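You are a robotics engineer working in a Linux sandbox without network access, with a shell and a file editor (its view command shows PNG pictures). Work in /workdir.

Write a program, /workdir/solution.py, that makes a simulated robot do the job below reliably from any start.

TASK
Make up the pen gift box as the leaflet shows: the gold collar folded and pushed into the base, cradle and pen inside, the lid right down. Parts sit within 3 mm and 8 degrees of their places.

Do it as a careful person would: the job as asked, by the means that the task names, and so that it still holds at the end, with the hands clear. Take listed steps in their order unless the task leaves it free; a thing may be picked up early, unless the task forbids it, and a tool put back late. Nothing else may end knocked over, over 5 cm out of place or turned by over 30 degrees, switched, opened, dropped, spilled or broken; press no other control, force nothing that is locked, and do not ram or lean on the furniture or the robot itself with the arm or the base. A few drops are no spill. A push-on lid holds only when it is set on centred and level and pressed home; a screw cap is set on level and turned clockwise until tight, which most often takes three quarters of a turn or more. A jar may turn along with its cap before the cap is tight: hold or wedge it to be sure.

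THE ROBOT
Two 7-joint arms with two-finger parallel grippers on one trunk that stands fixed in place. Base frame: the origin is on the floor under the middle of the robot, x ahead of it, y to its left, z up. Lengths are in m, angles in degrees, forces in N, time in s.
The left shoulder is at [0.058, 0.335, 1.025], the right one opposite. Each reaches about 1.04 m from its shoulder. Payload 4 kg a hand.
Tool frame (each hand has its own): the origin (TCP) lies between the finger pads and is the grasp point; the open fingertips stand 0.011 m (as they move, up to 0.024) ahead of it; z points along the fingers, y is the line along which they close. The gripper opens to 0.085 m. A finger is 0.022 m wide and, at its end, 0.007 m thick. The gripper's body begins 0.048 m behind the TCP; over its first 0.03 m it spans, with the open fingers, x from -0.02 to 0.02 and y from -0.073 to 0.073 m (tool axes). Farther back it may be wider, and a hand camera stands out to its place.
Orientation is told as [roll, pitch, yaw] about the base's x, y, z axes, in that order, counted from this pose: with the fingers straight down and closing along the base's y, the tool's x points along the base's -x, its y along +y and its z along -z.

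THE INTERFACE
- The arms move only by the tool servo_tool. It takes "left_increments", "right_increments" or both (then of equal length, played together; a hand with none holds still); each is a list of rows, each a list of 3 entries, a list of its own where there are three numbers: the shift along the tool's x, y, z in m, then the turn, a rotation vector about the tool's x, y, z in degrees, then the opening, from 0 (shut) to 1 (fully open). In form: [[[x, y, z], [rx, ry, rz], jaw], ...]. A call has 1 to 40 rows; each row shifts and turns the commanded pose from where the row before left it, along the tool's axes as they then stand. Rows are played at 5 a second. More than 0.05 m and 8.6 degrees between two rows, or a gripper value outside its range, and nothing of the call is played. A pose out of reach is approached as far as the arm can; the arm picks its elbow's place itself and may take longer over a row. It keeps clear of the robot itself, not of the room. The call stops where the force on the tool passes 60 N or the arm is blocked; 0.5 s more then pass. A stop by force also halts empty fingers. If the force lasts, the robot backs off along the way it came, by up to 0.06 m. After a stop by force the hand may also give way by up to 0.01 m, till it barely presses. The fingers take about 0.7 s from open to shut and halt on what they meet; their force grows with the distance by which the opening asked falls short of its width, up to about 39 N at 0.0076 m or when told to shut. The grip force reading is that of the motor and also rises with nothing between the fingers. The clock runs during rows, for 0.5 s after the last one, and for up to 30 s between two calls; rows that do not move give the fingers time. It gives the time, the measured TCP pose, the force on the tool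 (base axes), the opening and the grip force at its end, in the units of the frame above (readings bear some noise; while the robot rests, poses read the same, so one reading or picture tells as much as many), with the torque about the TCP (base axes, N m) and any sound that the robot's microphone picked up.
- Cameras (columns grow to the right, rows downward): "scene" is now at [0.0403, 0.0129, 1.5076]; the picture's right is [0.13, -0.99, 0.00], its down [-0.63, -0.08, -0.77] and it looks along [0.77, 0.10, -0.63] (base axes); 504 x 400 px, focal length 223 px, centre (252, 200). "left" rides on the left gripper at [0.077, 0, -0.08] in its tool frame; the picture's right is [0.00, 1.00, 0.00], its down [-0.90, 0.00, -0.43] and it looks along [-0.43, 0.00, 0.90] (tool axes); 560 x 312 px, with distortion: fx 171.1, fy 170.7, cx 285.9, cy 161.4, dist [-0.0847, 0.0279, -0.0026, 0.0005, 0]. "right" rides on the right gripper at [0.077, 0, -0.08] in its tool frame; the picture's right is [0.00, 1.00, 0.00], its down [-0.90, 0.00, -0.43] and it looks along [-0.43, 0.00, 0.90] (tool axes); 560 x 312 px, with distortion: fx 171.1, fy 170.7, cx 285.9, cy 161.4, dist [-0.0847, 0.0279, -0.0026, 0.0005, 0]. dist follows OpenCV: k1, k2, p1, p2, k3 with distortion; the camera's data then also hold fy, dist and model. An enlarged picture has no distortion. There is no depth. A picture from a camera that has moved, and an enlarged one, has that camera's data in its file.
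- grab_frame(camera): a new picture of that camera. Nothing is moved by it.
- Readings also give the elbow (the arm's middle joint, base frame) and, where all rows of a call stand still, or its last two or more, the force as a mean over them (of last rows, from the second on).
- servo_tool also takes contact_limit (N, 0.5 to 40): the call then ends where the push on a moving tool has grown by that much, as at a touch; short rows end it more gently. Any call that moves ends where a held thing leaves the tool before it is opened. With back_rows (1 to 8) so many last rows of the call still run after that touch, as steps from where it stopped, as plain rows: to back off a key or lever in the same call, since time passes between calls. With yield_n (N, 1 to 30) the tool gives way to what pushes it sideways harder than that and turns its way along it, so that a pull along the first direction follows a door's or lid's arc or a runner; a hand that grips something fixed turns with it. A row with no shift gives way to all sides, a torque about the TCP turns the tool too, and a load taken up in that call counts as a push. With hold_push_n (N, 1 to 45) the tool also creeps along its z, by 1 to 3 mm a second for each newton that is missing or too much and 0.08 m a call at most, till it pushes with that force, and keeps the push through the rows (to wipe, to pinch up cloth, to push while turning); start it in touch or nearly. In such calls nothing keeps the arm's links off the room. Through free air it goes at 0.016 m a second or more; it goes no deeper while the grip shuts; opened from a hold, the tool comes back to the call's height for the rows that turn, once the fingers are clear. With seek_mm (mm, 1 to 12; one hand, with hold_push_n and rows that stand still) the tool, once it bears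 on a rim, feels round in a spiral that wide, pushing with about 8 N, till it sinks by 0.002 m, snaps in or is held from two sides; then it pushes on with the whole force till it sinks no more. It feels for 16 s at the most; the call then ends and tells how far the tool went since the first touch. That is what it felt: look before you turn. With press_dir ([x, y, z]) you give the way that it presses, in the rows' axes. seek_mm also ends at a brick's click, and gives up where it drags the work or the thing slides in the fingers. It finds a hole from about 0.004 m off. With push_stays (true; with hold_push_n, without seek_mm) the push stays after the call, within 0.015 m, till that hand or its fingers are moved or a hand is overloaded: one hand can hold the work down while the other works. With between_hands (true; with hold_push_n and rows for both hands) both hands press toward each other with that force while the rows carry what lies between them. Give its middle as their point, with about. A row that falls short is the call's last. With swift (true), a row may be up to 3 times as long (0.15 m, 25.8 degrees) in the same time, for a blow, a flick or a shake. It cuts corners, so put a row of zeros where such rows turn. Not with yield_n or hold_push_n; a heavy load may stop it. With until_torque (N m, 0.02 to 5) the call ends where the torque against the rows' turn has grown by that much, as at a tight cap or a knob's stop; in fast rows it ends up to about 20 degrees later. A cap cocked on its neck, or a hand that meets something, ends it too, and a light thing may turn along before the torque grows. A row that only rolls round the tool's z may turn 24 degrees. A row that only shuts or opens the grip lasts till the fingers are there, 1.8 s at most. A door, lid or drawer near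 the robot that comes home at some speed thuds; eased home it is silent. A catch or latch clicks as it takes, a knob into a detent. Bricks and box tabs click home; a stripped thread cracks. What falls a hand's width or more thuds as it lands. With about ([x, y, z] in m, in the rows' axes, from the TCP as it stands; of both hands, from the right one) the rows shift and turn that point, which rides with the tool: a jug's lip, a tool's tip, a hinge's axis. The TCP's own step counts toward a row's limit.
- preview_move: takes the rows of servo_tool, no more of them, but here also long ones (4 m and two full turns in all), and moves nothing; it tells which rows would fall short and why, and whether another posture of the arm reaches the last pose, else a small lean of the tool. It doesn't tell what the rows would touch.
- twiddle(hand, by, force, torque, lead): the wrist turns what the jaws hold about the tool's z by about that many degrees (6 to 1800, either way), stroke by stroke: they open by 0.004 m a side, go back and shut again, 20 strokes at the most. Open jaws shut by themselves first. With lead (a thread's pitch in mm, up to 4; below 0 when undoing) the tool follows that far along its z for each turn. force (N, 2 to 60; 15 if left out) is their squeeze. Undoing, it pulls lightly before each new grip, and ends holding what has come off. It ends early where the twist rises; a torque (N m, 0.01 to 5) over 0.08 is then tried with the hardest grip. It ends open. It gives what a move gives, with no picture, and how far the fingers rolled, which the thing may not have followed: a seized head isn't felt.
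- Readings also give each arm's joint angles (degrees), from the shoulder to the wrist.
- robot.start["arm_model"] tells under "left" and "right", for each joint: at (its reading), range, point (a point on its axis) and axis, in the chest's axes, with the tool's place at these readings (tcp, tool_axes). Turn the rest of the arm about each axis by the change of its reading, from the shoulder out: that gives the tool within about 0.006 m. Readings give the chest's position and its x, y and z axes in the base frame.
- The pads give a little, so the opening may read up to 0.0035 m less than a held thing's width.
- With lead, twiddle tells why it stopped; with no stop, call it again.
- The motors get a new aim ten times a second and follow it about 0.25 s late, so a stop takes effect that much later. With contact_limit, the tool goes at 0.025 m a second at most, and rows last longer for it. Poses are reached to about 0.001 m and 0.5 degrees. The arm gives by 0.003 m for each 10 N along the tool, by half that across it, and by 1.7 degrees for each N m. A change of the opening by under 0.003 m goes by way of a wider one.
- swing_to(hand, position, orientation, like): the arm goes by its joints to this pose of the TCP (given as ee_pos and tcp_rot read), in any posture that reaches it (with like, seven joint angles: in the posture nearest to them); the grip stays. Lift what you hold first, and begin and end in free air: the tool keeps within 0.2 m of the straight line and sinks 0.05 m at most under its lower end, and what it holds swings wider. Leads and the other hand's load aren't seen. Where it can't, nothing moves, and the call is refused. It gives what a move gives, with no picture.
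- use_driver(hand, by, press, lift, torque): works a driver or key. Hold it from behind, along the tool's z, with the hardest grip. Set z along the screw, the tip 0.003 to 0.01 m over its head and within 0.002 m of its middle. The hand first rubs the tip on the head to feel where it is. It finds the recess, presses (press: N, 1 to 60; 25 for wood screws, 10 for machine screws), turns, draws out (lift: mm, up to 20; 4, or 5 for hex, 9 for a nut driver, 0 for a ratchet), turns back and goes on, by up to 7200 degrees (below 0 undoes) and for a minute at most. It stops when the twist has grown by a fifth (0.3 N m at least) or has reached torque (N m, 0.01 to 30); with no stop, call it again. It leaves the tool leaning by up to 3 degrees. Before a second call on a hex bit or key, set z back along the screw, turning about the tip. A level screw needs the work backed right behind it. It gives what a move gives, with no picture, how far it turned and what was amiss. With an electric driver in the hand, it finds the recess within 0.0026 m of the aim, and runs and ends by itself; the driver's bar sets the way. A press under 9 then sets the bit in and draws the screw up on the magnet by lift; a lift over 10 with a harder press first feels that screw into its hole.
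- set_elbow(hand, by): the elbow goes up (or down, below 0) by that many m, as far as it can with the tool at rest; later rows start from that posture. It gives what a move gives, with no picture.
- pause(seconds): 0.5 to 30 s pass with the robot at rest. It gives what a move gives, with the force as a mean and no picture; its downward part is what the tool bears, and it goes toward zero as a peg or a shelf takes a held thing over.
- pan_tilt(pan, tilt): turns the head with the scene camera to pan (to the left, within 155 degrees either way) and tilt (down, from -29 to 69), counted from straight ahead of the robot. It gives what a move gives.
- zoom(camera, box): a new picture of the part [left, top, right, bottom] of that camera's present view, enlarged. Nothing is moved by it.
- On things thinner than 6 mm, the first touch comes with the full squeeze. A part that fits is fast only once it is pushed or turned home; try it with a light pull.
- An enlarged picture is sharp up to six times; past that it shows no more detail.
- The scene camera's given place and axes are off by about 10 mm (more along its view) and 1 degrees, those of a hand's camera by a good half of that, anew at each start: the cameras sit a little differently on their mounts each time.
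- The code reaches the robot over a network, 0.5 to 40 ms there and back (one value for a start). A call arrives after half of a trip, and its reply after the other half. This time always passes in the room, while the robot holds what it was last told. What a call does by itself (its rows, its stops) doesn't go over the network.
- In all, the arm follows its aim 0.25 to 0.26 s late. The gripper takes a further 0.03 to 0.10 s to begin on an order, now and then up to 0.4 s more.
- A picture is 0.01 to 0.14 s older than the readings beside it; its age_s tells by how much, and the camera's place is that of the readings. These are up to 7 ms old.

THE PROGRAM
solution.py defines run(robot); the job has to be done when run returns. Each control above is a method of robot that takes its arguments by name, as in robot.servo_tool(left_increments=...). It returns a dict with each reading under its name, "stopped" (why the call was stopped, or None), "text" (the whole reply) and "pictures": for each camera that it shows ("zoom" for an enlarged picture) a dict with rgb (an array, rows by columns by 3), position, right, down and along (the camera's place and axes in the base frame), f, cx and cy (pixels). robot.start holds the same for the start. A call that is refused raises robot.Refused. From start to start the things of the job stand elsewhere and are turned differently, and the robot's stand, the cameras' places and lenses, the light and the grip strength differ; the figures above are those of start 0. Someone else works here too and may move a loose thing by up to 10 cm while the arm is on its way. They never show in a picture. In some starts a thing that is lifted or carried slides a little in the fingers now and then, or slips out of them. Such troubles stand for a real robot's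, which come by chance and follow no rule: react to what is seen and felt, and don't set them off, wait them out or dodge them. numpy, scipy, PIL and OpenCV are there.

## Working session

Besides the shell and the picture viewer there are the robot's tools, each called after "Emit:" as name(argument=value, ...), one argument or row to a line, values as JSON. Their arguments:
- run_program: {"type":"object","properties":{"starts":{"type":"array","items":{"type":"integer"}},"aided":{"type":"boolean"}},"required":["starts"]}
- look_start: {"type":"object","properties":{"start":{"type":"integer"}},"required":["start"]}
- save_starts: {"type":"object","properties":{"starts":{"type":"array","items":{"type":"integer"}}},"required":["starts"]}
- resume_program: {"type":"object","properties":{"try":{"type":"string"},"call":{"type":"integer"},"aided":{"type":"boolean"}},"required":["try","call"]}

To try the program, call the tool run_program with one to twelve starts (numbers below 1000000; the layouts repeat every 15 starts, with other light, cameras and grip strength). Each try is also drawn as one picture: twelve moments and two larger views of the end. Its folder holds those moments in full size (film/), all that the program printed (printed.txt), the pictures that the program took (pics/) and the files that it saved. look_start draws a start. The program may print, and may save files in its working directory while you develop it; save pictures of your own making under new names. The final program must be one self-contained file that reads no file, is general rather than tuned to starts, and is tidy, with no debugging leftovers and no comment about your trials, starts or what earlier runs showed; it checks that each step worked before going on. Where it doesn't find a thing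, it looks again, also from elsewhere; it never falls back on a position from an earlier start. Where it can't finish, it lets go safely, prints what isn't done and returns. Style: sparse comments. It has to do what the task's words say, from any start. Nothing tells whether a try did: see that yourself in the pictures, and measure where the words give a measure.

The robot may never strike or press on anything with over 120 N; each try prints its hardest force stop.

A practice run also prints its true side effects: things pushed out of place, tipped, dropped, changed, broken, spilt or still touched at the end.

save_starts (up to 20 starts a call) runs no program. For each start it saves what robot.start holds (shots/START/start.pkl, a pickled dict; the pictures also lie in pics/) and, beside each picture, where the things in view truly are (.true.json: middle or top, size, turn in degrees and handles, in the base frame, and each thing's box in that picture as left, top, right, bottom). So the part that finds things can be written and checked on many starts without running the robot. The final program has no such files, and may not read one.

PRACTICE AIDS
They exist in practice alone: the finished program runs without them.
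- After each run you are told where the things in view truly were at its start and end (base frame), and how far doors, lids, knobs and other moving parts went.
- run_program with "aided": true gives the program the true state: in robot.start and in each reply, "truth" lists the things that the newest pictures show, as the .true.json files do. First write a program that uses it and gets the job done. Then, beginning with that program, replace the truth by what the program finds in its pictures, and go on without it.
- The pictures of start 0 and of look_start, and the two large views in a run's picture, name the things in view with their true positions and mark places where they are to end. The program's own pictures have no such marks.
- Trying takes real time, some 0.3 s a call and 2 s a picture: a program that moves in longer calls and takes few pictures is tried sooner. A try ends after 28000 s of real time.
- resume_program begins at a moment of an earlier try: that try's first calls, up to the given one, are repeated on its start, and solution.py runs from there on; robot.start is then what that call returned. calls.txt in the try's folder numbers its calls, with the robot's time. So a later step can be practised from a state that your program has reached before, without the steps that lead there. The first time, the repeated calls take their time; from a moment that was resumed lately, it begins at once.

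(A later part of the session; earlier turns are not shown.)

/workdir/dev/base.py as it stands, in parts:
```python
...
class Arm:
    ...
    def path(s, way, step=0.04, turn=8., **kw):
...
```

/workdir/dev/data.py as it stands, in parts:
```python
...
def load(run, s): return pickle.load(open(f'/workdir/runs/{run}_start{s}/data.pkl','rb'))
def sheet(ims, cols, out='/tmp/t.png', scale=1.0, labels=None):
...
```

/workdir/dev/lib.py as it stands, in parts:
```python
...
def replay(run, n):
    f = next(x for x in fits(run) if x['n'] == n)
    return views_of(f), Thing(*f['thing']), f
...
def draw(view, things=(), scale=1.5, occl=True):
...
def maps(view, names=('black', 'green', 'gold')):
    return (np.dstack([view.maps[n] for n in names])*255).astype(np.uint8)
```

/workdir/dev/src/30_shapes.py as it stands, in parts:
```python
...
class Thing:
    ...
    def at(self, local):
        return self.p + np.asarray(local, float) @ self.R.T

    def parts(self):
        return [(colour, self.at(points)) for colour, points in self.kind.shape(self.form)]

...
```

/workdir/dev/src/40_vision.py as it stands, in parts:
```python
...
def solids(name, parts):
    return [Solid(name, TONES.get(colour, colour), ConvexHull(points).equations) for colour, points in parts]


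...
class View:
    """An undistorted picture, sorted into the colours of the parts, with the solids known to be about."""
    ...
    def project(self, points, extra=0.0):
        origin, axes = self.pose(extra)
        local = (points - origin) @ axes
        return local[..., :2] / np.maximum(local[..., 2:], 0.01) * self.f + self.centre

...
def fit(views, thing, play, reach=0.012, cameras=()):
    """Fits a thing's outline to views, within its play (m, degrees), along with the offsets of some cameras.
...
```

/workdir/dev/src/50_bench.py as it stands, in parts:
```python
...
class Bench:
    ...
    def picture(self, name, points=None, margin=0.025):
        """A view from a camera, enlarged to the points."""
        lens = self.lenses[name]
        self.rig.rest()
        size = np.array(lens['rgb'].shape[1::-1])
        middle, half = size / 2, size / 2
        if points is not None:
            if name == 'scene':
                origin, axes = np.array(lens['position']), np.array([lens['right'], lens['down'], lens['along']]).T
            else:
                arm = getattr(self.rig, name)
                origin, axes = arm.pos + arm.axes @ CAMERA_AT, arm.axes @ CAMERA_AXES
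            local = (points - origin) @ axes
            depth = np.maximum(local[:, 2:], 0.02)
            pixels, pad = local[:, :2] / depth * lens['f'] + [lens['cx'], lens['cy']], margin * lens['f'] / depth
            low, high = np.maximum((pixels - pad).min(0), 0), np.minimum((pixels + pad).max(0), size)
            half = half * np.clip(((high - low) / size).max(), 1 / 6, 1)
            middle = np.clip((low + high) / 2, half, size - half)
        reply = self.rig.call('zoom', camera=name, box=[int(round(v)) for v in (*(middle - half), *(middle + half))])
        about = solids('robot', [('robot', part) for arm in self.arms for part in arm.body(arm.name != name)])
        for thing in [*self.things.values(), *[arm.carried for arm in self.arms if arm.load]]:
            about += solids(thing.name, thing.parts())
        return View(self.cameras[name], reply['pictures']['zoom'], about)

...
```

```bash
cd /workdir; awk '/STOP/{f=1} f' runs/048_start50/log.txt | grep -E "collar|SETBACK|STOP|SLIDE" | grep -v "=====" | cut -c1-230 | head -16;  grep -B6 -m1 STOP runs/048_start50/log.txt | cut -c1-200
```

```text
[94 140s] STOP stopped in row 1 (right hand): the held thing left the tool; the commanded pose is now the measured one _run_code>collar_step>fold_collar>travel
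[94 140s] SETBACK stopped in row 1 (right hand): the held thing left the tool; the commanded pose is now the measured one at work:1730 > collar_step:1593 > fold_collar:1556 > travel:249 > play:304
[100 149s] #18 collar  scene [639.2  72.9 752.5] tilt [-0.1 -0.1] [-0.2  0.3 -0.1  0. ] m [0.99] err [-2.8 -0.1  0.3] yaw -0.2 walls {'l': 0, 'f': 0, 'b': 0, 'r': -1}
[103 154s] #19 collar  right [641.5  72.2 752.5] tilt [ 0.1 -0.1] [ 0.   0.3 -0.1 -0.1] m [0.99] err [-0.5 -0.8  0.3] yaw 0.2 walls {'l': 0, 'f': 0, 'b': 0, 'r': -1}
[106 157s] #20 collar  right [641.6  72.  752.6] tilt [ 0.1 -0. ] [ 0.2  0.  -0.1 -0.1] m [1.   0.98] err [-0.4 -1.   0.3] yaw 0.2 walls {'l': 0, 'f': 0, 'b': 0, 'r': -1}
[112 166s] grasp right collar width 0.0472 force 28.4 [ 0.1 -0.1  0.4] [ 0.41 -1.35 -0.87]
[117 173s] #21 collar held right [599.4   1.4 877.2] tilt [ 3.1 -0.1] [-0.2  0.4 -4.1 -0.1] m [1.] err [-0.6 -0.6  0.9] yaw 0.6 walls {'l': 0, 'f': 0, 'b': 0, 'r': -4} t3
[121 176s] #22 collar held right [599.2  -1.6 884.9] tilt [0.1 0.1] [-0.1  0.9 -4.2 -0.1] m [0.99] err [ 0.2 -0.6  0.6] yaw 0.1 walls {'l': 0, 'f': 0, 'b': 0, 'r': -4} t0
[131 193s] SLIDE gold card collar [ 97.4  -1.  100.1] -> [ 82.5  -1.  151.5] tilt 16 z 0.749 w 0.0411 present>see_collar>picture>rest
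[132 193s] #23 collar held right [600.5  -2.  885.5] tilt [0.1 0.5] [-0.1 53.  -4.2 -0.1] m 0 err [  0.5  15.  137.2] yaw 0.7 walls {'l': 1, 'f': 52, 'b': 0, 'r': -1} t16
[132 193s] SETBACK the collar does not sit in the fingers at work:1730 > collar_step:1593 > fold_collar:1564 > present:1461 > see_collar:1452
[133 194s] STOP stopped in row 1 (right hand): the held thing left the tool; the commanded pose is now the measured one recover>release>park>travel
[140 205s] #24 collar  scene [609.5 -15.5 753.4] tilt [-0.  0.] [ 0.1 53.  -4.3 -0.1] m [0.42] err [9.5 1.5 5.2] yaw 0.3 walls {'l': 1, 'f': 52, 'b': 0, 'r': -1}
[140 205s] #25 collar  scene [606.  -16.1 752.9] tilt [0.1 0.1] [ 0.2 53.  -4.4 -0.2] m [0.45] err [6.  0.9 4.7] yaw 0.7 walls {'l': 1, 'f': 52, 'b': 0, 'r': -1}
[143 212s] #27 collar  right [606.9 -16.1 750.1] tilt [-0.2 -0. ] [ 0.6 56.2 -5.9  0.4] m [0.74] err [6.9 0.9 1.9] yaw 0.4 walls {'l': 1, 'f': 52, 'b': 0, 'r': -1}
[143 212s] #28 collar  right [600.4 -16.7 749.1] tilt [ 1.2 14.9] [-0.1 52.1 -4.  -0.1] m [0.9] err [0.2 0.3 0.8] yaw 0.1 walls {'l': 1, 'f': 52, 'b': 0, 'r': -1}
[72 110s] #14 base  right [ 726.5 -150.3  740.5] tilt [ 0. -0.]  m [1.] err [-0.5 -0.3  0.5] yaw 0.1
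[75 113s] #15 base  right [ 726.9 -150.2  740.4] tilt [-0. -0.]  m [1. 1.] err [-0.1 -0.2  0.4] yaw 0.1
[76 113s] aim 0.9733 [-0.   -0.14  1.84 -0.12 -0.04  0.06]
[82 125s] #16 collar  right [640.2  71.9 752.6] tilt [ 0.1 -0.1] [-0.3  0.1  0.1  0.3] m [0.99] err [-0.8 -0.1  0.3] yaw 0.0 walls {'l': 0, 'f': 0, 'b': 0, 'r': 0}
[85 128s] #17 collar  right [640.4  71.9 752.6] tilt [ 0.1 -0.1] [-0.  -0.   0.1  0.5] m [0.99 0.98] err [-0.6 -0.1  0.3] yaw 0.0 walls {'l': 0, 'f': 0, 'b': 0, 'r': 0}
[92 137s] grasp right collar width 0.0477 force 27.8 [ 0.2  1.3 -0.1] [ 0.78 -0.14 -0.05]
[94 140s] STOP stopped in row 1 (right hand): the held thing left the tool; the commanded pose is now the measured one _run_code>collar_step>fold_collar>travel
```

```bash
cd /workdir; sed -n 90,96p runs/048_start50/calls.txt | cut -c1-160; sed -n 120,134p runs/048_start50/calls.txt | cut -c1-160; grep -E "^\[(12[2-9]|13[0-2]) " runs/048_start50/log.txt | cut -c1-160; awk '/#28 collar/{f=1} f' runs/048_start50/log.txt | grep -E "collar|SETBACK" | cut -c1-200 | head -12; ls runs/048_start43/pics | tail -3; ls runs/048_start43/pics | grep -E "^1[45]"; ls runs/048_start45/pics | grep -E "^2[1-4]"
```

```text
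90 133.7 s servo_tool
91 136.4 s servo_tool
92 137.4 s servo_tool
93 139.4 s servo_tool
94 140.1 s servo_tool
95 141.7 s servo_tool
96 142.5 s servo_tool
120 175.8 s pause
121 175.8 s zoom
122 177.1 s servo_tool
123 178.0 s servo_tool
124 178.9 s servo_tool
125 180.3 s servo_tool
126 182.6 s servo_tool
127 183.5 s servo_tool
128 189.1 s servo_tool
129 190.7 s servo_tool
130 191.6 s servo_tool
131 192.6 s pause
132 192.6 s zoom
133 193.9 s servo_tool
134 197.4 s servo_tool
[127 184s] pinch left 0.0014 [ 0.3 -0.3 -0.5] [-0.4  0.2  0.5]
[131 193s] SLIDE gold card collar [ 97.4  -1.  100.1] -> [ 82.5  -1.  151.5] tilt 16 z 0.749 w 0.0411 present>see_collar>picture>rest
[132 193s] #23 collar held right [600.5  -2.  885.5] tilt [0.1 0.5] [-0.1 53.  -4.2 -0.1] m 0 err [  0.5  15.  137.2] yaw 0.7 walls {'l': 1, 'f': 52, 'b': 0, 'r
[132 193s] SETBACK the collar does not sit in the fingers at work:1730 > collar_step:1593 > fold_collar:1564 > present:1461 > see_collar:1452
[143 212s] #28 collar  right [600.4 -16.7 749.1] tilt [ 1.2 14.9] [-0.1 52.1 -4.  -0.1] m [0.9] err [0.2 0.3 0.8] yaw 0.1 walls {'l': 1, 'f': 52, 'b': 0, 'r': -1}
[147 222s] #29 collar  left [600.3 -17.3 748.7] tilt [ 1.2 15.1] [-0.2 51.5 -4.   0.9] m [1.] err [ 0.1 -0.3  0.5] yaw 0.0 walls {'l': 1, 'f': 52, 'b': 0, 'r': -1}
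[150 224s] #30 collar  left [600.2 -17.2 748.7] tilt [ 1.3 15.3] [-0.4 51.2 -4.   1.9] m [1. 1.] err [ 0.  -0.2  0.4] yaw 0.0 walls {'l': 1, 'f': 52, 'b': 0, 'r': -1}
[156 230s] SETBACK something beside the collar is under the fingers at work:1730 > collar_step:1593 > fold_collar:1553 > take_blank:1376 > grasp:1024
[158 236s] ===== collar
[163 242s] #33 collar  left [600.2 -17.3 748.4] tilt [ 1.3 15.5] [-0.5 50.9 -4.   2.3] m [1.] err [ 0.  -0.2  0.1] yaw 0.1 walls {'l': 1, 'f': 52, 'b': 0, 'r': -1}
[166 245s] #34 collar  left [599.9 -17.2 748.8] tilt [ 1.4 15.5] [-0.8 51.5 -4.   2.3] m [1.   0.99] err [-0.3 -0.2  0.5] yaw 0.1 walls {'l': 1, 'f': 52, 'b': 0, 'r': -1}
[172 252s] SETBACK something beside the collar is under the fingers at work:1730 > collar_step:1593 > fold_collar:1553 > take_blank:1376 > grasp:1024
[174 257s] ===== collar
[179 263s] #37 collar  left [599.7 -17.1 748.5] tilt [ 1.4 15.6] [-0.8 51.1 -4.   2.3] m [1.] err [ 0.5 -1.1  0.2] yaw 0.4 walls {'l': 1, 'f': 52, 'b': 0, 'r': -1}
[182 266s] #38 collar  left [599.5 -17.2 748.7] tilt [ 1.4 15.6] [-1.1 51.6 -4.   2. ] m [1. 1.] err [ 0.3 -1.2  0.4] yaw 0.4 walls {'l': 1, 'f': 52, 'b': 0, 'r': -1}
[188 272s] SETBACK something beside the collar is under the fingers at work:1730 > collar_step:1593 > fold_collar:1553 > take_blank:1376 > grasp:1024
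448_zoom.png
451_zoom.json
451_zoom.png
146_zoom.json
146_zoom.png
158_zoom.json
158_zoom.png
211_zoom.json
211_zoom.png
214_zoom.json
214_zoom.png
217_zoom.json
217_zoom.png
226_zoom.json
226_zoom.png
229_zoom.json
229_zoom.png
240_zoom.json
240_zoom.png
243_zoom.json
243_zoom.png
244_zoom.json
244_zoom.png
```

```bash
cd /workdir; cat > /tmp/d.py <<'EOF'
import sys, json; sys.path.insert(0, '/workdir')
from dev.lib import *
ims, labels = [], []
for n in (29,):
    views, t, f = replay('048_start50', n)
    ims.append(draw(views[-1], [t], 1.2)); labels.append('50 #%d' % n)
views, t, f = replay('048_start50', 24); ims.append(draw(views[-1], [], 1.2, False)); labels.append('50 scene')
views, t, f = replay('048_start45', 37); box = replay('048_start45', 33)[1]
r = fit([views[0]], box, [0.008, 0.008, 0, 0, 0, 4], 0.008); print(r.match, (r.p-box.p)*1e3)
ims.append(draw(views[0], [box], 1.3)); labels.append('45 box in scene')
P = [p for p in sorted(glob.glob('/workdir/runs/048_start43/pics/1[5-7]*_zoom.json')) if json.load(open(p))['position'][2] > 1.4]
print(P)
ims.append(cv2.resize(cv2.imread(P[1].replace('json', 'png'))[..., ::-1], None, fx=1.3, fy=1.3)); labels.append('43 ' + P[1][-13:])
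sheet(ims, 2, labels=labels)
EOF
python3 /tmp/d.py
```

```text
0.7290322580645161 [-1.45 -1.34  0.  ]
['/workdir/runs/048_start43/pics/176_zoom.json']Traceback (most recent call last):
  File "/tmp/d.py", line 13, in <module>
    ims.append(cv2.resize(cv2.imread(P[1].replace('json', 'png'))[..., ::-1], None, fx=1.3, fy=1.3)); labels.append('43 ' + P[1][-13:])
                                     ~^^^
IndexError: list index out of range
```

View /tmp/t.png

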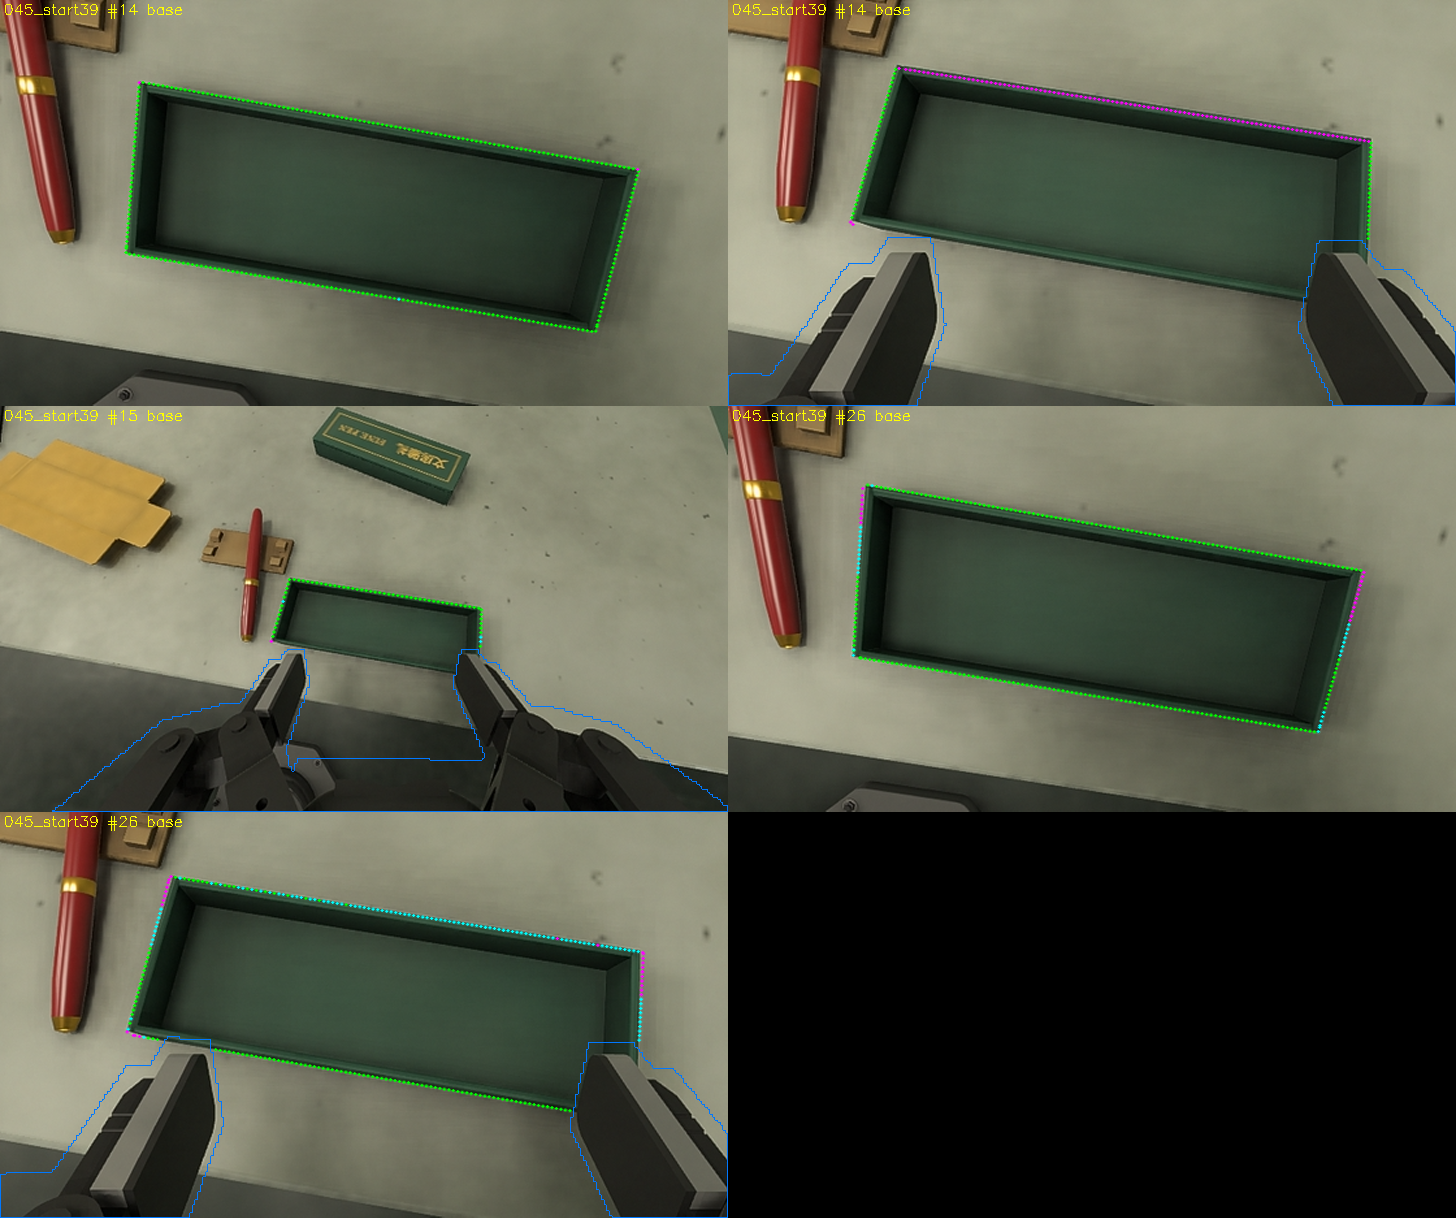

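```bash
cd /workdir; python3 - <<'EOF'
import glob, json
print([(p[-13:-10], round(json.load(open(p))['f'])) for p in sorted(glob.glob('/workdir/runs/048_start43/pics/*_zoom.json')) if json.load(open(p))['position'][2] > 1.4])
EOF
```

```text
[('008', 426), ('052', 426), ('090', 1252), ('176', 1252), ('181', 1252), ('196', 426), ('220', 1252), ('225', 1252), ('238', 426), ('266', 1252), ('272', 1252), ('286', 426), ('313', 1252), ('318', 1252), ('331', 426), ('358', 1252), ('363', 1252), ('377', 426), ('404', 1252), ('409', 1252), ('422', 426), ('446', 1252), ('451', 1252)]
```

```bash
cd /workdir; sed -i "s#^P = .*#P = ['', '/workdir/runs/048_start43/pics/181_zoom.json']#" /tmp/d.py; python3 /tmp/d.py
```

```text
0.7290322580645161 [-1.45 -1.34  0.  ]
['', '/workdir/runs/048_start43/pics/181_zoom.json']
```

View /tmp/t.png

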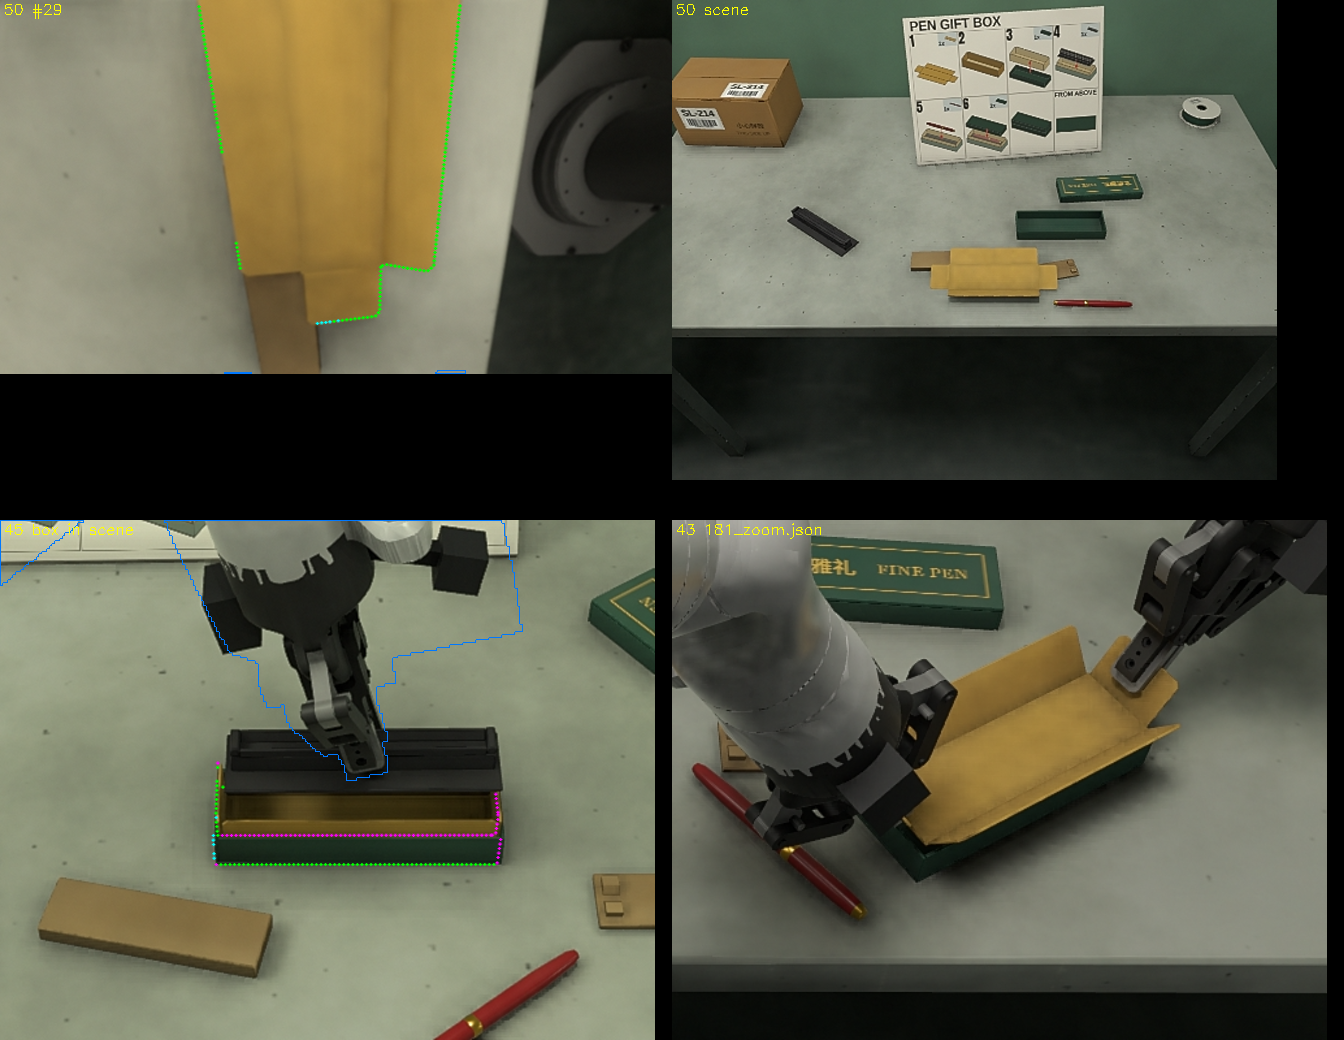

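```bash
cd /workdir; grep -h " aim " runs/048_start45/log.txt | head -8 | cut -c1-80; cat > /tmp/d.py <<'EOF'
import sys, json; sys.path.insert(0, '/workdir')
from dev.lib import *
views, t, f = replay('048_start45', 37); box = replay('048_start45', 33)[1]; cam = views[0].camera
P = [p for p in sorted(glob.glob('/workdir/runs/048_start45/pics/2[3-5]*_zoom.json')) if json.load(open(p))['position'][2] > 1.4]
d = json.load(open(P[0])); d['rgb'] = cv2.imread(P[0].replace('json', 'png'))[..., ::-1]
v = View(cam, d, solids('box', box.parts()))
print(P[0], cam.offset, cam.white)
r = fit([v], box, [0], 0.015, [cam]); m, g = r.dbg[0][0], r.dbg[1][0]
print(r.match, (r.offsets[0]-cam.offset)*1e3); print(np.c_[m[:, 5:], m[:, 3:5], g][::9].round(1).T)
c = v.project(box.at([0, 0, 0.02])).astype(int); s = 3
im = draw(v, [box], s); mp = cv2.resize(maps(v), None, fx=s, fy=s)
crop = lambda a: a[(c[1]-65)*s:(c[1]+60)*s, (c[0]-130)*s:(c[0]+130)*s]
cv2.imwrite('/tmp/t.png', np.vstack([crop(im), crop(mp)])[..., ::-1])
EOF
python3 /tmp/d.py
```

```text
[38 63s] aim 0.9136 [ 4.07  3.47 -9.08  0.03  0.61 -0.21]
[74 110s] aim 1.0 [  0.03   3.25 -11.13   0.24  -0.02   0.27]
[174 261s] aim 0.7434 [ 0.33  1.1  -7.19  0.04  0.02 -0.09]
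[210 309s] aim 0.7097 [ 0.62  0.74 -4.86  0.02  0.03 -0.13]
[241 352s] aim 0.6807 [ 0.5  -0.02 -2.18 -0.   -0.01  0.02]
[254 372s] aim 0.6885 [ 0.4  -0.08 -0.71 -0.01 -0.03  0.01]
[268 394s] aim 0.7131 [ 0.46 -0.32 -0.09 -0.02 -0.03  0.  ]
[281 414s] aim 0.7107 [ 0.42 -0.15 -0.17 -0.01 -0.03  0.03]
/workdir/runs/048_start45/pics/244_zoom.json [-0.03 -0.   -0.02  0.33  0.64 -0.15] [161. 169. 141.]
0.4247787610619469 [  0.38  -0.09  -1.11  -6.91 -17.78  12.83]
[[  0.    0.    0.    0.    0.    0.    0.    1.    1.    1.    1.    1.    1.    1.    1.    6.    7.    7.    7.    7.    7.    7.    8.    8.    9.    9. ]
 [381.9 351.3 319.8 288.3 256.8 225.3 193.8 384.5 171.  202.5 234.  265.5 297.  328.5 360.  378.1 194.5 226.  257.5 289.  320.5 352.  166.1 166.6 378.3 382.4]
 [251.3 252.4 252.5 252.5 252.6 252.6 252.6 233.3 230.2 230.1 230.1 230.1 230.  230.  230.  229.9 168.5 168.4 168.4 168.4 168.4 168.4 220.  188.5 177.7 212.5]
 [  1.    0.    0.    0.    0.    0.    0.    1.   -0.   -0.   -0.   -0.   -0.   -0.   -0.    1.   -0.   -0.   -0.   -0.   -0.   -0.   -1.   -1.    1.    1. ]
 [  0.1   1.    1.    1.    1.    1.    1.    0.1  -1.   -1.   -1.   -1.   -1.   -1.   -1.    0.2  -1.   -1.   -1.   -1.   -1.   -1.    0.1  -0.   -0.1  -0.1]
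 [  nan   nan   nan   nan   0.4  -0.   -0.    nan  -3.1  -2.7  -2.3  -2.5  -2.4  -1.3   nan   nan  -0.   -0.    0.   -0.    0.    nan   0.6   0.1   nan   nan]]
```

```bash
cd /workdir; wc -l dev/src/*.py; cat dev/src/10_geom.py dev/src/20_arm.py
```

```text
   69 dev/src/10_geom.py
  241 dev/src/20_arm.py
  190 dev/src/30_shapes.py
  246 dev/src/40_vision.py
  406 dev/src/50_bench.py
  596 dev/src/60_job.py
   79 dev/src/90_debug.py
 1827 total
"""Makes up the pen gift box: collar folded into the base, cradle and pen inside, lid on."""
from collections import namedtuple
from contextlib import suppress
from itertools import product

import cv2
import numpy as np
from scipy.spatial import ConvexHull
from scipy.spatial.transform import Rotation

X, Y, Z = np.eye(3)
OPEN, FINGER = 0.085, 0.022
CAMERA_AT = np.array([0.077, 0.0, -0.08])
CAMERA_AXES = np.array([[0.0, 1.0, 0.0], [-0.902, 0.0, -0.431], [-0.431, 0.0, 0.902]]).T


class Setback(Exception):
    """A step did not work out; the table has to be looked at again."""


def unit(v):
    return np.asarray(v, float) / np.linalg.norm(v)


def cos(degrees):
    return np.cos(np.radians(degrees))


def sin(degrees):
    return np.sin(np.radians(degrees))


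def wrap(degrees, period=360):
    return (degrees + period / 2) % period - period / 2


def heading(degrees):
    return np.array([cos(degrees), sin(degrees), 0.0])


def bearing(v):
    return np.degrees(np.arctan2(v[1], v[0]))


def spin(degrees):
    """Rotation matrix of a rotation vector in degrees."""
    return cv2.Rodrigues(np.radians(np.asarray(degrees, float)))[0]


def turn_of(R):
    return Rotation.from_matrix(R).as_rotvec(degrees=True)


def frame(z, x):
    z = unit(z)
    x = unit(x - z * (z @ x))
    return np.c_[x, np.cross(z, x), z]


def downward(azimuth, tilt=0.0):
    """Tool pointing down, camera toward the azimuth, fingers leaning that way by the tilt."""
    return frame(heading(azimuth) * sin(tilt) - Z * cos(tilt), heading(azimuth))


def fingertip(gap):
    """How far the fingertips stand ahead of the TCP at an opening."""
    return np.interp(gap, [0, 0.02, 0.04, 0.058, 0.072, OPEN], [0.0237, 0.0235, 0.022, 0.0188, 0.015, 0.011])


class Chain:
    """Kinematics of one arm, with the last joint unlimited."""

    def __init__(self, model, chest):
        self.zero = np.radians(model['at'])
        self.low, self.high = np.radians(model['range']).T
        self.low[6], self.high[6] = -np.inf, np.inf
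        self.points = np.array(model['point']) + chest
        self.axes = np.array([unit(a) for a in model['axis']])
        self.tcp, self.tool = np.array(model['tcp']) + chest, np.array(model['tool_axes']).T

    def forward(self, q):
        R, t, points, axes = np.eye(3), np.zeros(3), [], []
        turns = Rotation.from_rotvec(self.axes * (q - self.zero)[:, None]).as_matrix()
        for point, axis, turn in zip(self.points, self.axes, turns):
            points.append(R @ point + t)
            axes.append(R @ axis)
            t, R = t + R @ (point - turn @ point), R @ turn
        return R @ self.tcp + t, R @ self.tool, np.array(points), np.array(axes)

    def inverse(self, p, R, q):
        for _ in range(25):
            at, tool, points, axes = self.forward(q)
            error = np.r_[p - at, 0.3 * np.radians(turn_of(R @ tool.T))]
            if np.linalg.norm(error) < 0.002:
                break
            J = np.r_[np.cross(axes, at - points).T, 0.3 * axes.T]
            for _ in range(2):
                step = J.T @ np.linalg.solve(J @ J.T + 1e-4 * np.eye(6), error)
                J[:, (q + step > self.high) | (q + step < self.low)] = 0
            q = np.clip(q + step * 0.3 / max(0.3, np.abs(step).max()), self.low, self.high)
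        return q


class Arm:
    """One arm. p, R and gap are its commanded position, axes and opening; load is what it holds, in the tool frame."""
    WRIST, REACH, FOLDED = 0.3095, 0.722, 0.27

    def __init__(self, rig, name):
        self.rig, self.name = rig, name
        self.side = 1 if name == 'left' else -1
        self.chain = Chain(rig.now['arm_model'][name], np.array(rig.now['chest position']))
        self.shoulder = self.chain.points[1]
        self.gap, self.load, self.origin = OPEN, None, None
        self.sync()

    def read(self, key):
        return np.array(self.rig.now[f'{self.name}_{key}'], float)

    @property
    def pos(self):
        return self.read('ee_pos')

    @property
    def axes(self):
        return Rotation.from_euler('xyz', self.read('tcp_rot'), degrees=True).as_matrix() @ np.diag([-1.0, 1.0, -1.0])

    @property
    def width(self):
        return float(self.read('width'))

    @property
    def force(self):
        return self.read('ft_force')

    @property
    def carried(self):
        return self.load.carried_by(self.pos, self.axes)

    @property
    def gripping(self):
        return self.width > self.gap + (0.0006 if self.gap == 0 else 0.002)

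    @property
    def astray(self):
        return np.linalg.norm(self.pos - self.p) > 0.01 or np.linalg.norm(turn_of(self.axes @ self.R.T)) > 5

    def carry(self, thing):
        self.load = thing.seen_from(self.pos, self.axes)

    def sync(self):
        self.p, self.R = self.pos, self.axes

    def body(self, whole):
        """Convex parts of the gripper, or of the whole arm, where they now are."""
        p, R = self.pos, self.axes
        parts = [p + points @ R.T for points in gripper_shape(self.width)]
        if whole:
            joints = [self.shoulder, self.read('elbow'), p - self.WRIST * R[:, 2], p - 0.13 * R[:, 2]]
            ball = np.array([0.064 * unit(way) for way in product((-1, 0, 1), repeat=3) if any(way)])
            parts += [np.r_[a + ball, b + ball] for a, b in zip(joints, joints[1:])]
            parts.append(p + block((0.02, 0.105), 0.05, (-0.125, -0.068)) @ R.T)
        return parts

    def spare_reach(self, p, R):
        span = np.linalg.norm(p - self.WRIST * R[:, 2] - self.shoulder)
        return min(self.REACH - span, span - self.FOLDED)

    def within_reach(self, p, R):
        """The position moved level, toward or away from the shoulder, until the arm reaches it."""
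        outward = p - self.WRIST * R[:, 2] - self.shoulder
        level = np.hypot(*outward[:2])
        least, most = (np.sqrt(max(span ** 2 - outward[2] ** 2, 0.01)) for span in (self.FOLDED, self.REACH))
        return p + unit(outward * [1, 1, 0]) * (np.clip(level, least, most) - level)

    def rows(self, poses):
        rows, (p, R) = [], (self.p, self.R)
        for p1, R1, gap in poses:
            rows.append([(R.T @ (p1 - p)).tolist(), turn_of(R.T @ R1).tolist(), float(np.clip(gap / OPEN, 0, 1))])
            p, R = p1, R1
        return rows

    def line(self, p=None, R=None, gap=None, step=0.04, rows=1):
        """Poses along a straight move from the commanded pose."""
        shift = np.zeros(3) if p is None else p - self.p
        turn = np.zeros(3) if R is None else turn_of(R @ self.R.T)
        widen = 0.0 if gap is None else gap - self.gap
        n = int(np.ceil(max(rows, np.linalg.norm(shift) / step - 1e-6, np.linalg.norm(turn) / 8)))
        return [(self.p + shift * t, spin(turn * t) @ self.R, self.gap + widen * t) for t in np.arange(1, n + 1) / n]

    def move(self, p=None, R=None, gap=None, step=0.04, rows=1):
        self.rig.play({self: self.line(p, R, gap, step, rows)})

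    def lower(self, p, force, beyond=0.0):
        """Goes down to p and a way beyond, until it pushes with the force; gives how far over p it ends."""
        free, end = self.force[2], p - Z * beyond
        if self.rig.play({self: self.line(end, step=0.003 if force < 5 else 0.002)}, contact_limit=force):
            while self.p[2] > end[2] + 1e-6 and self.force[2] - free < force:
                self.move(np.r_[p[:2], max(end[2], self.p[2] - 0.002)])
        return self.pos[2] - p[2]

    def ease_down(self, p, R, force):
        """Goes down to p in short steps that make up for the arm's own error, unless that takes the force; gives how far over p it ends."""
        free = self.force[2]
        for _ in range(40):
            error, turn = self.pos - p, turn_of(self.axes @ R.T)
            DBG.say('ease', error * 1e3, turn, self.force, self.read('torque'))  #DBG
            if error[2] < 0.0005 or self.force[2] - free > force:
                break
            self.p = self.p + 0.5 * (self.pos - self.p) * [1, 1, 0]
            self.R = spin(0.5 * turn * (np.abs(turn) > 0.35)) @ self.R
            step = min(error[2], 0.002 if np.hypot(*error[:2]) < 0.001 else 0.0007)
            self.move(np.r_[p[:2], self.p[2] - step], R)
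        return error[2]

    def settle(self, tolerance=0.0006, tries=3):
        """Makes up for the arm's own error at the commanded pose."""
        p, R = self.p, self.R
        for _ in range(tries):
            if np.linalg.norm(self.pos - p) < tolerance and np.linalg.norm(turn_of(self.axes @ R.T)) < 0.35:
                break
            self.sync()
            self.move(p, R, rows=2)

    def sweep(self, p, R):
        """Poses to p, R that turn about the vertical the way round that the wrist allows."""
        x, y, z, w = Rotation.from_matrix(R @ self.R.T).as_quat()
        yaw = wrap(2 * np.degrees(np.arctan2(z, w)))
        lean = turn_of(spin(-yaw * Z) @ R @ self.R.T)

        def pose(t, yaw):
            axes = spin(yaw * t * Z) @ spin(lean * t) @ self.R
            return self.within_reach(self.p + (p - self.p) * t, axes), axes, self.gap

        def wrist_strain(yaw):
            q, worst = np.radians(self.read('joint angles')), 0.0
            for t in np.linspace(0, 1, 3 + int(abs(yaw) / 30))[1:]:
                q = self.chain.inverse(*pose(t, yaw)[:2], q)
                worst = max(worst, abs(np.degrees(q[6])))
            return worst

        if wrist_strain(yaw) > 172:
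            yaw = min(yaw, yaw - np.copysign(360, yaw), key=wrist_strain)
        n = int(max(np.linalg.norm(p - self.p) / 0.035, np.hypot(yaw, np.linalg.norm(lean)) / 8)) + 1
        return [pose(t, yaw) for t in np.arange(1, n + 1) / n]

    def travel(self, p, R, gap=None):
        self.gap = self.gap if gap is None else gap
        poses = self.sweep(p, R)
        self.rig.play({self: poses + poses[-1:]})

    def raise_elbow(self, height):
        if self.read('elbow')[2] < height - 0.02:
            self.rig.call('set_elbow', hand=self.name, by=float(height - self.read('elbow')[2]))

    def unwind(self, posture):
        """Brings the joints back toward a posture that leaves them room, with the tool where it is."""
        if np.abs(self.read('joint angles') - posture).max() > 20:
            with suppress(Setback):
                self.rig.call('swing_to', hand=self.name, position=self.pos.tolist(), orientation=self.read('tcp_rot').tolist(), like=posture)
            self.sync()


class Rig:
    """The robot with its latest readings."""

    def __init__(self, robot):
        self.robot, self.now, self.still = robot, dict(robot.start), True
        self.left, self.right = self.arms = Arm(self, 'left'), Arm(self, 'right')

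    def call(self, tool, **arguments):
        try:
            reply = getattr(self.robot, tool)(**arguments)
        except self.robot.Refused as refusal:
            raise Setback(f'{tool} was refused: {refusal}')
        self.now.update(reply)
        self.still = tool in ('pause', 'zoom', 'grab_frame')
        return reply

    def rest(self):
        if not self.still:
            self.call('pause', seconds=0.5)

    def other(self, arm):
        return self.right if arm is self.left else self.left

    def play(self, ways, **options):
        """Plays equally long lists of poses, one for each arm. True if an asked-for touch ended it."""
        repeats = 0
        while all(ways.values()):
            rows = {f'{arm.name}_increments': arm.rows(way[:40]) for arm, way in ways.items()}
            reply = self.call('servo_tool', **rows, **options)
            for arm, way in ways.items():
                arm.p, arm.R, arm.gap = way[:40][-1]
            why = reply['stopped'] or next((key for key in reply if 'out of reach' in key and any(arm.astray for arm in ways)), None)
            if not why:
                ways = {arm: way[40:] for arm, way in ways.items()}
                continue
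            for arm in ways:
                arm.sync()
            if 'as much as was asked' in why:
                return True
            repeats += 1
            if 'left the tool' not in why or any(arm.load for arm in ways) or repeats > 2:
                raise Setback(why)
            arm, way = next(iter(ways.items()))
            near = int(np.argmin([np.linalg.norm(p - arm.p) + 0.003 * np.linalg.norm(turn_of(R @ arm.R.T)) for p, R, _ in way]))
            ways = {arm: way[near:] for arm, way in ways.items()}
        return False
```

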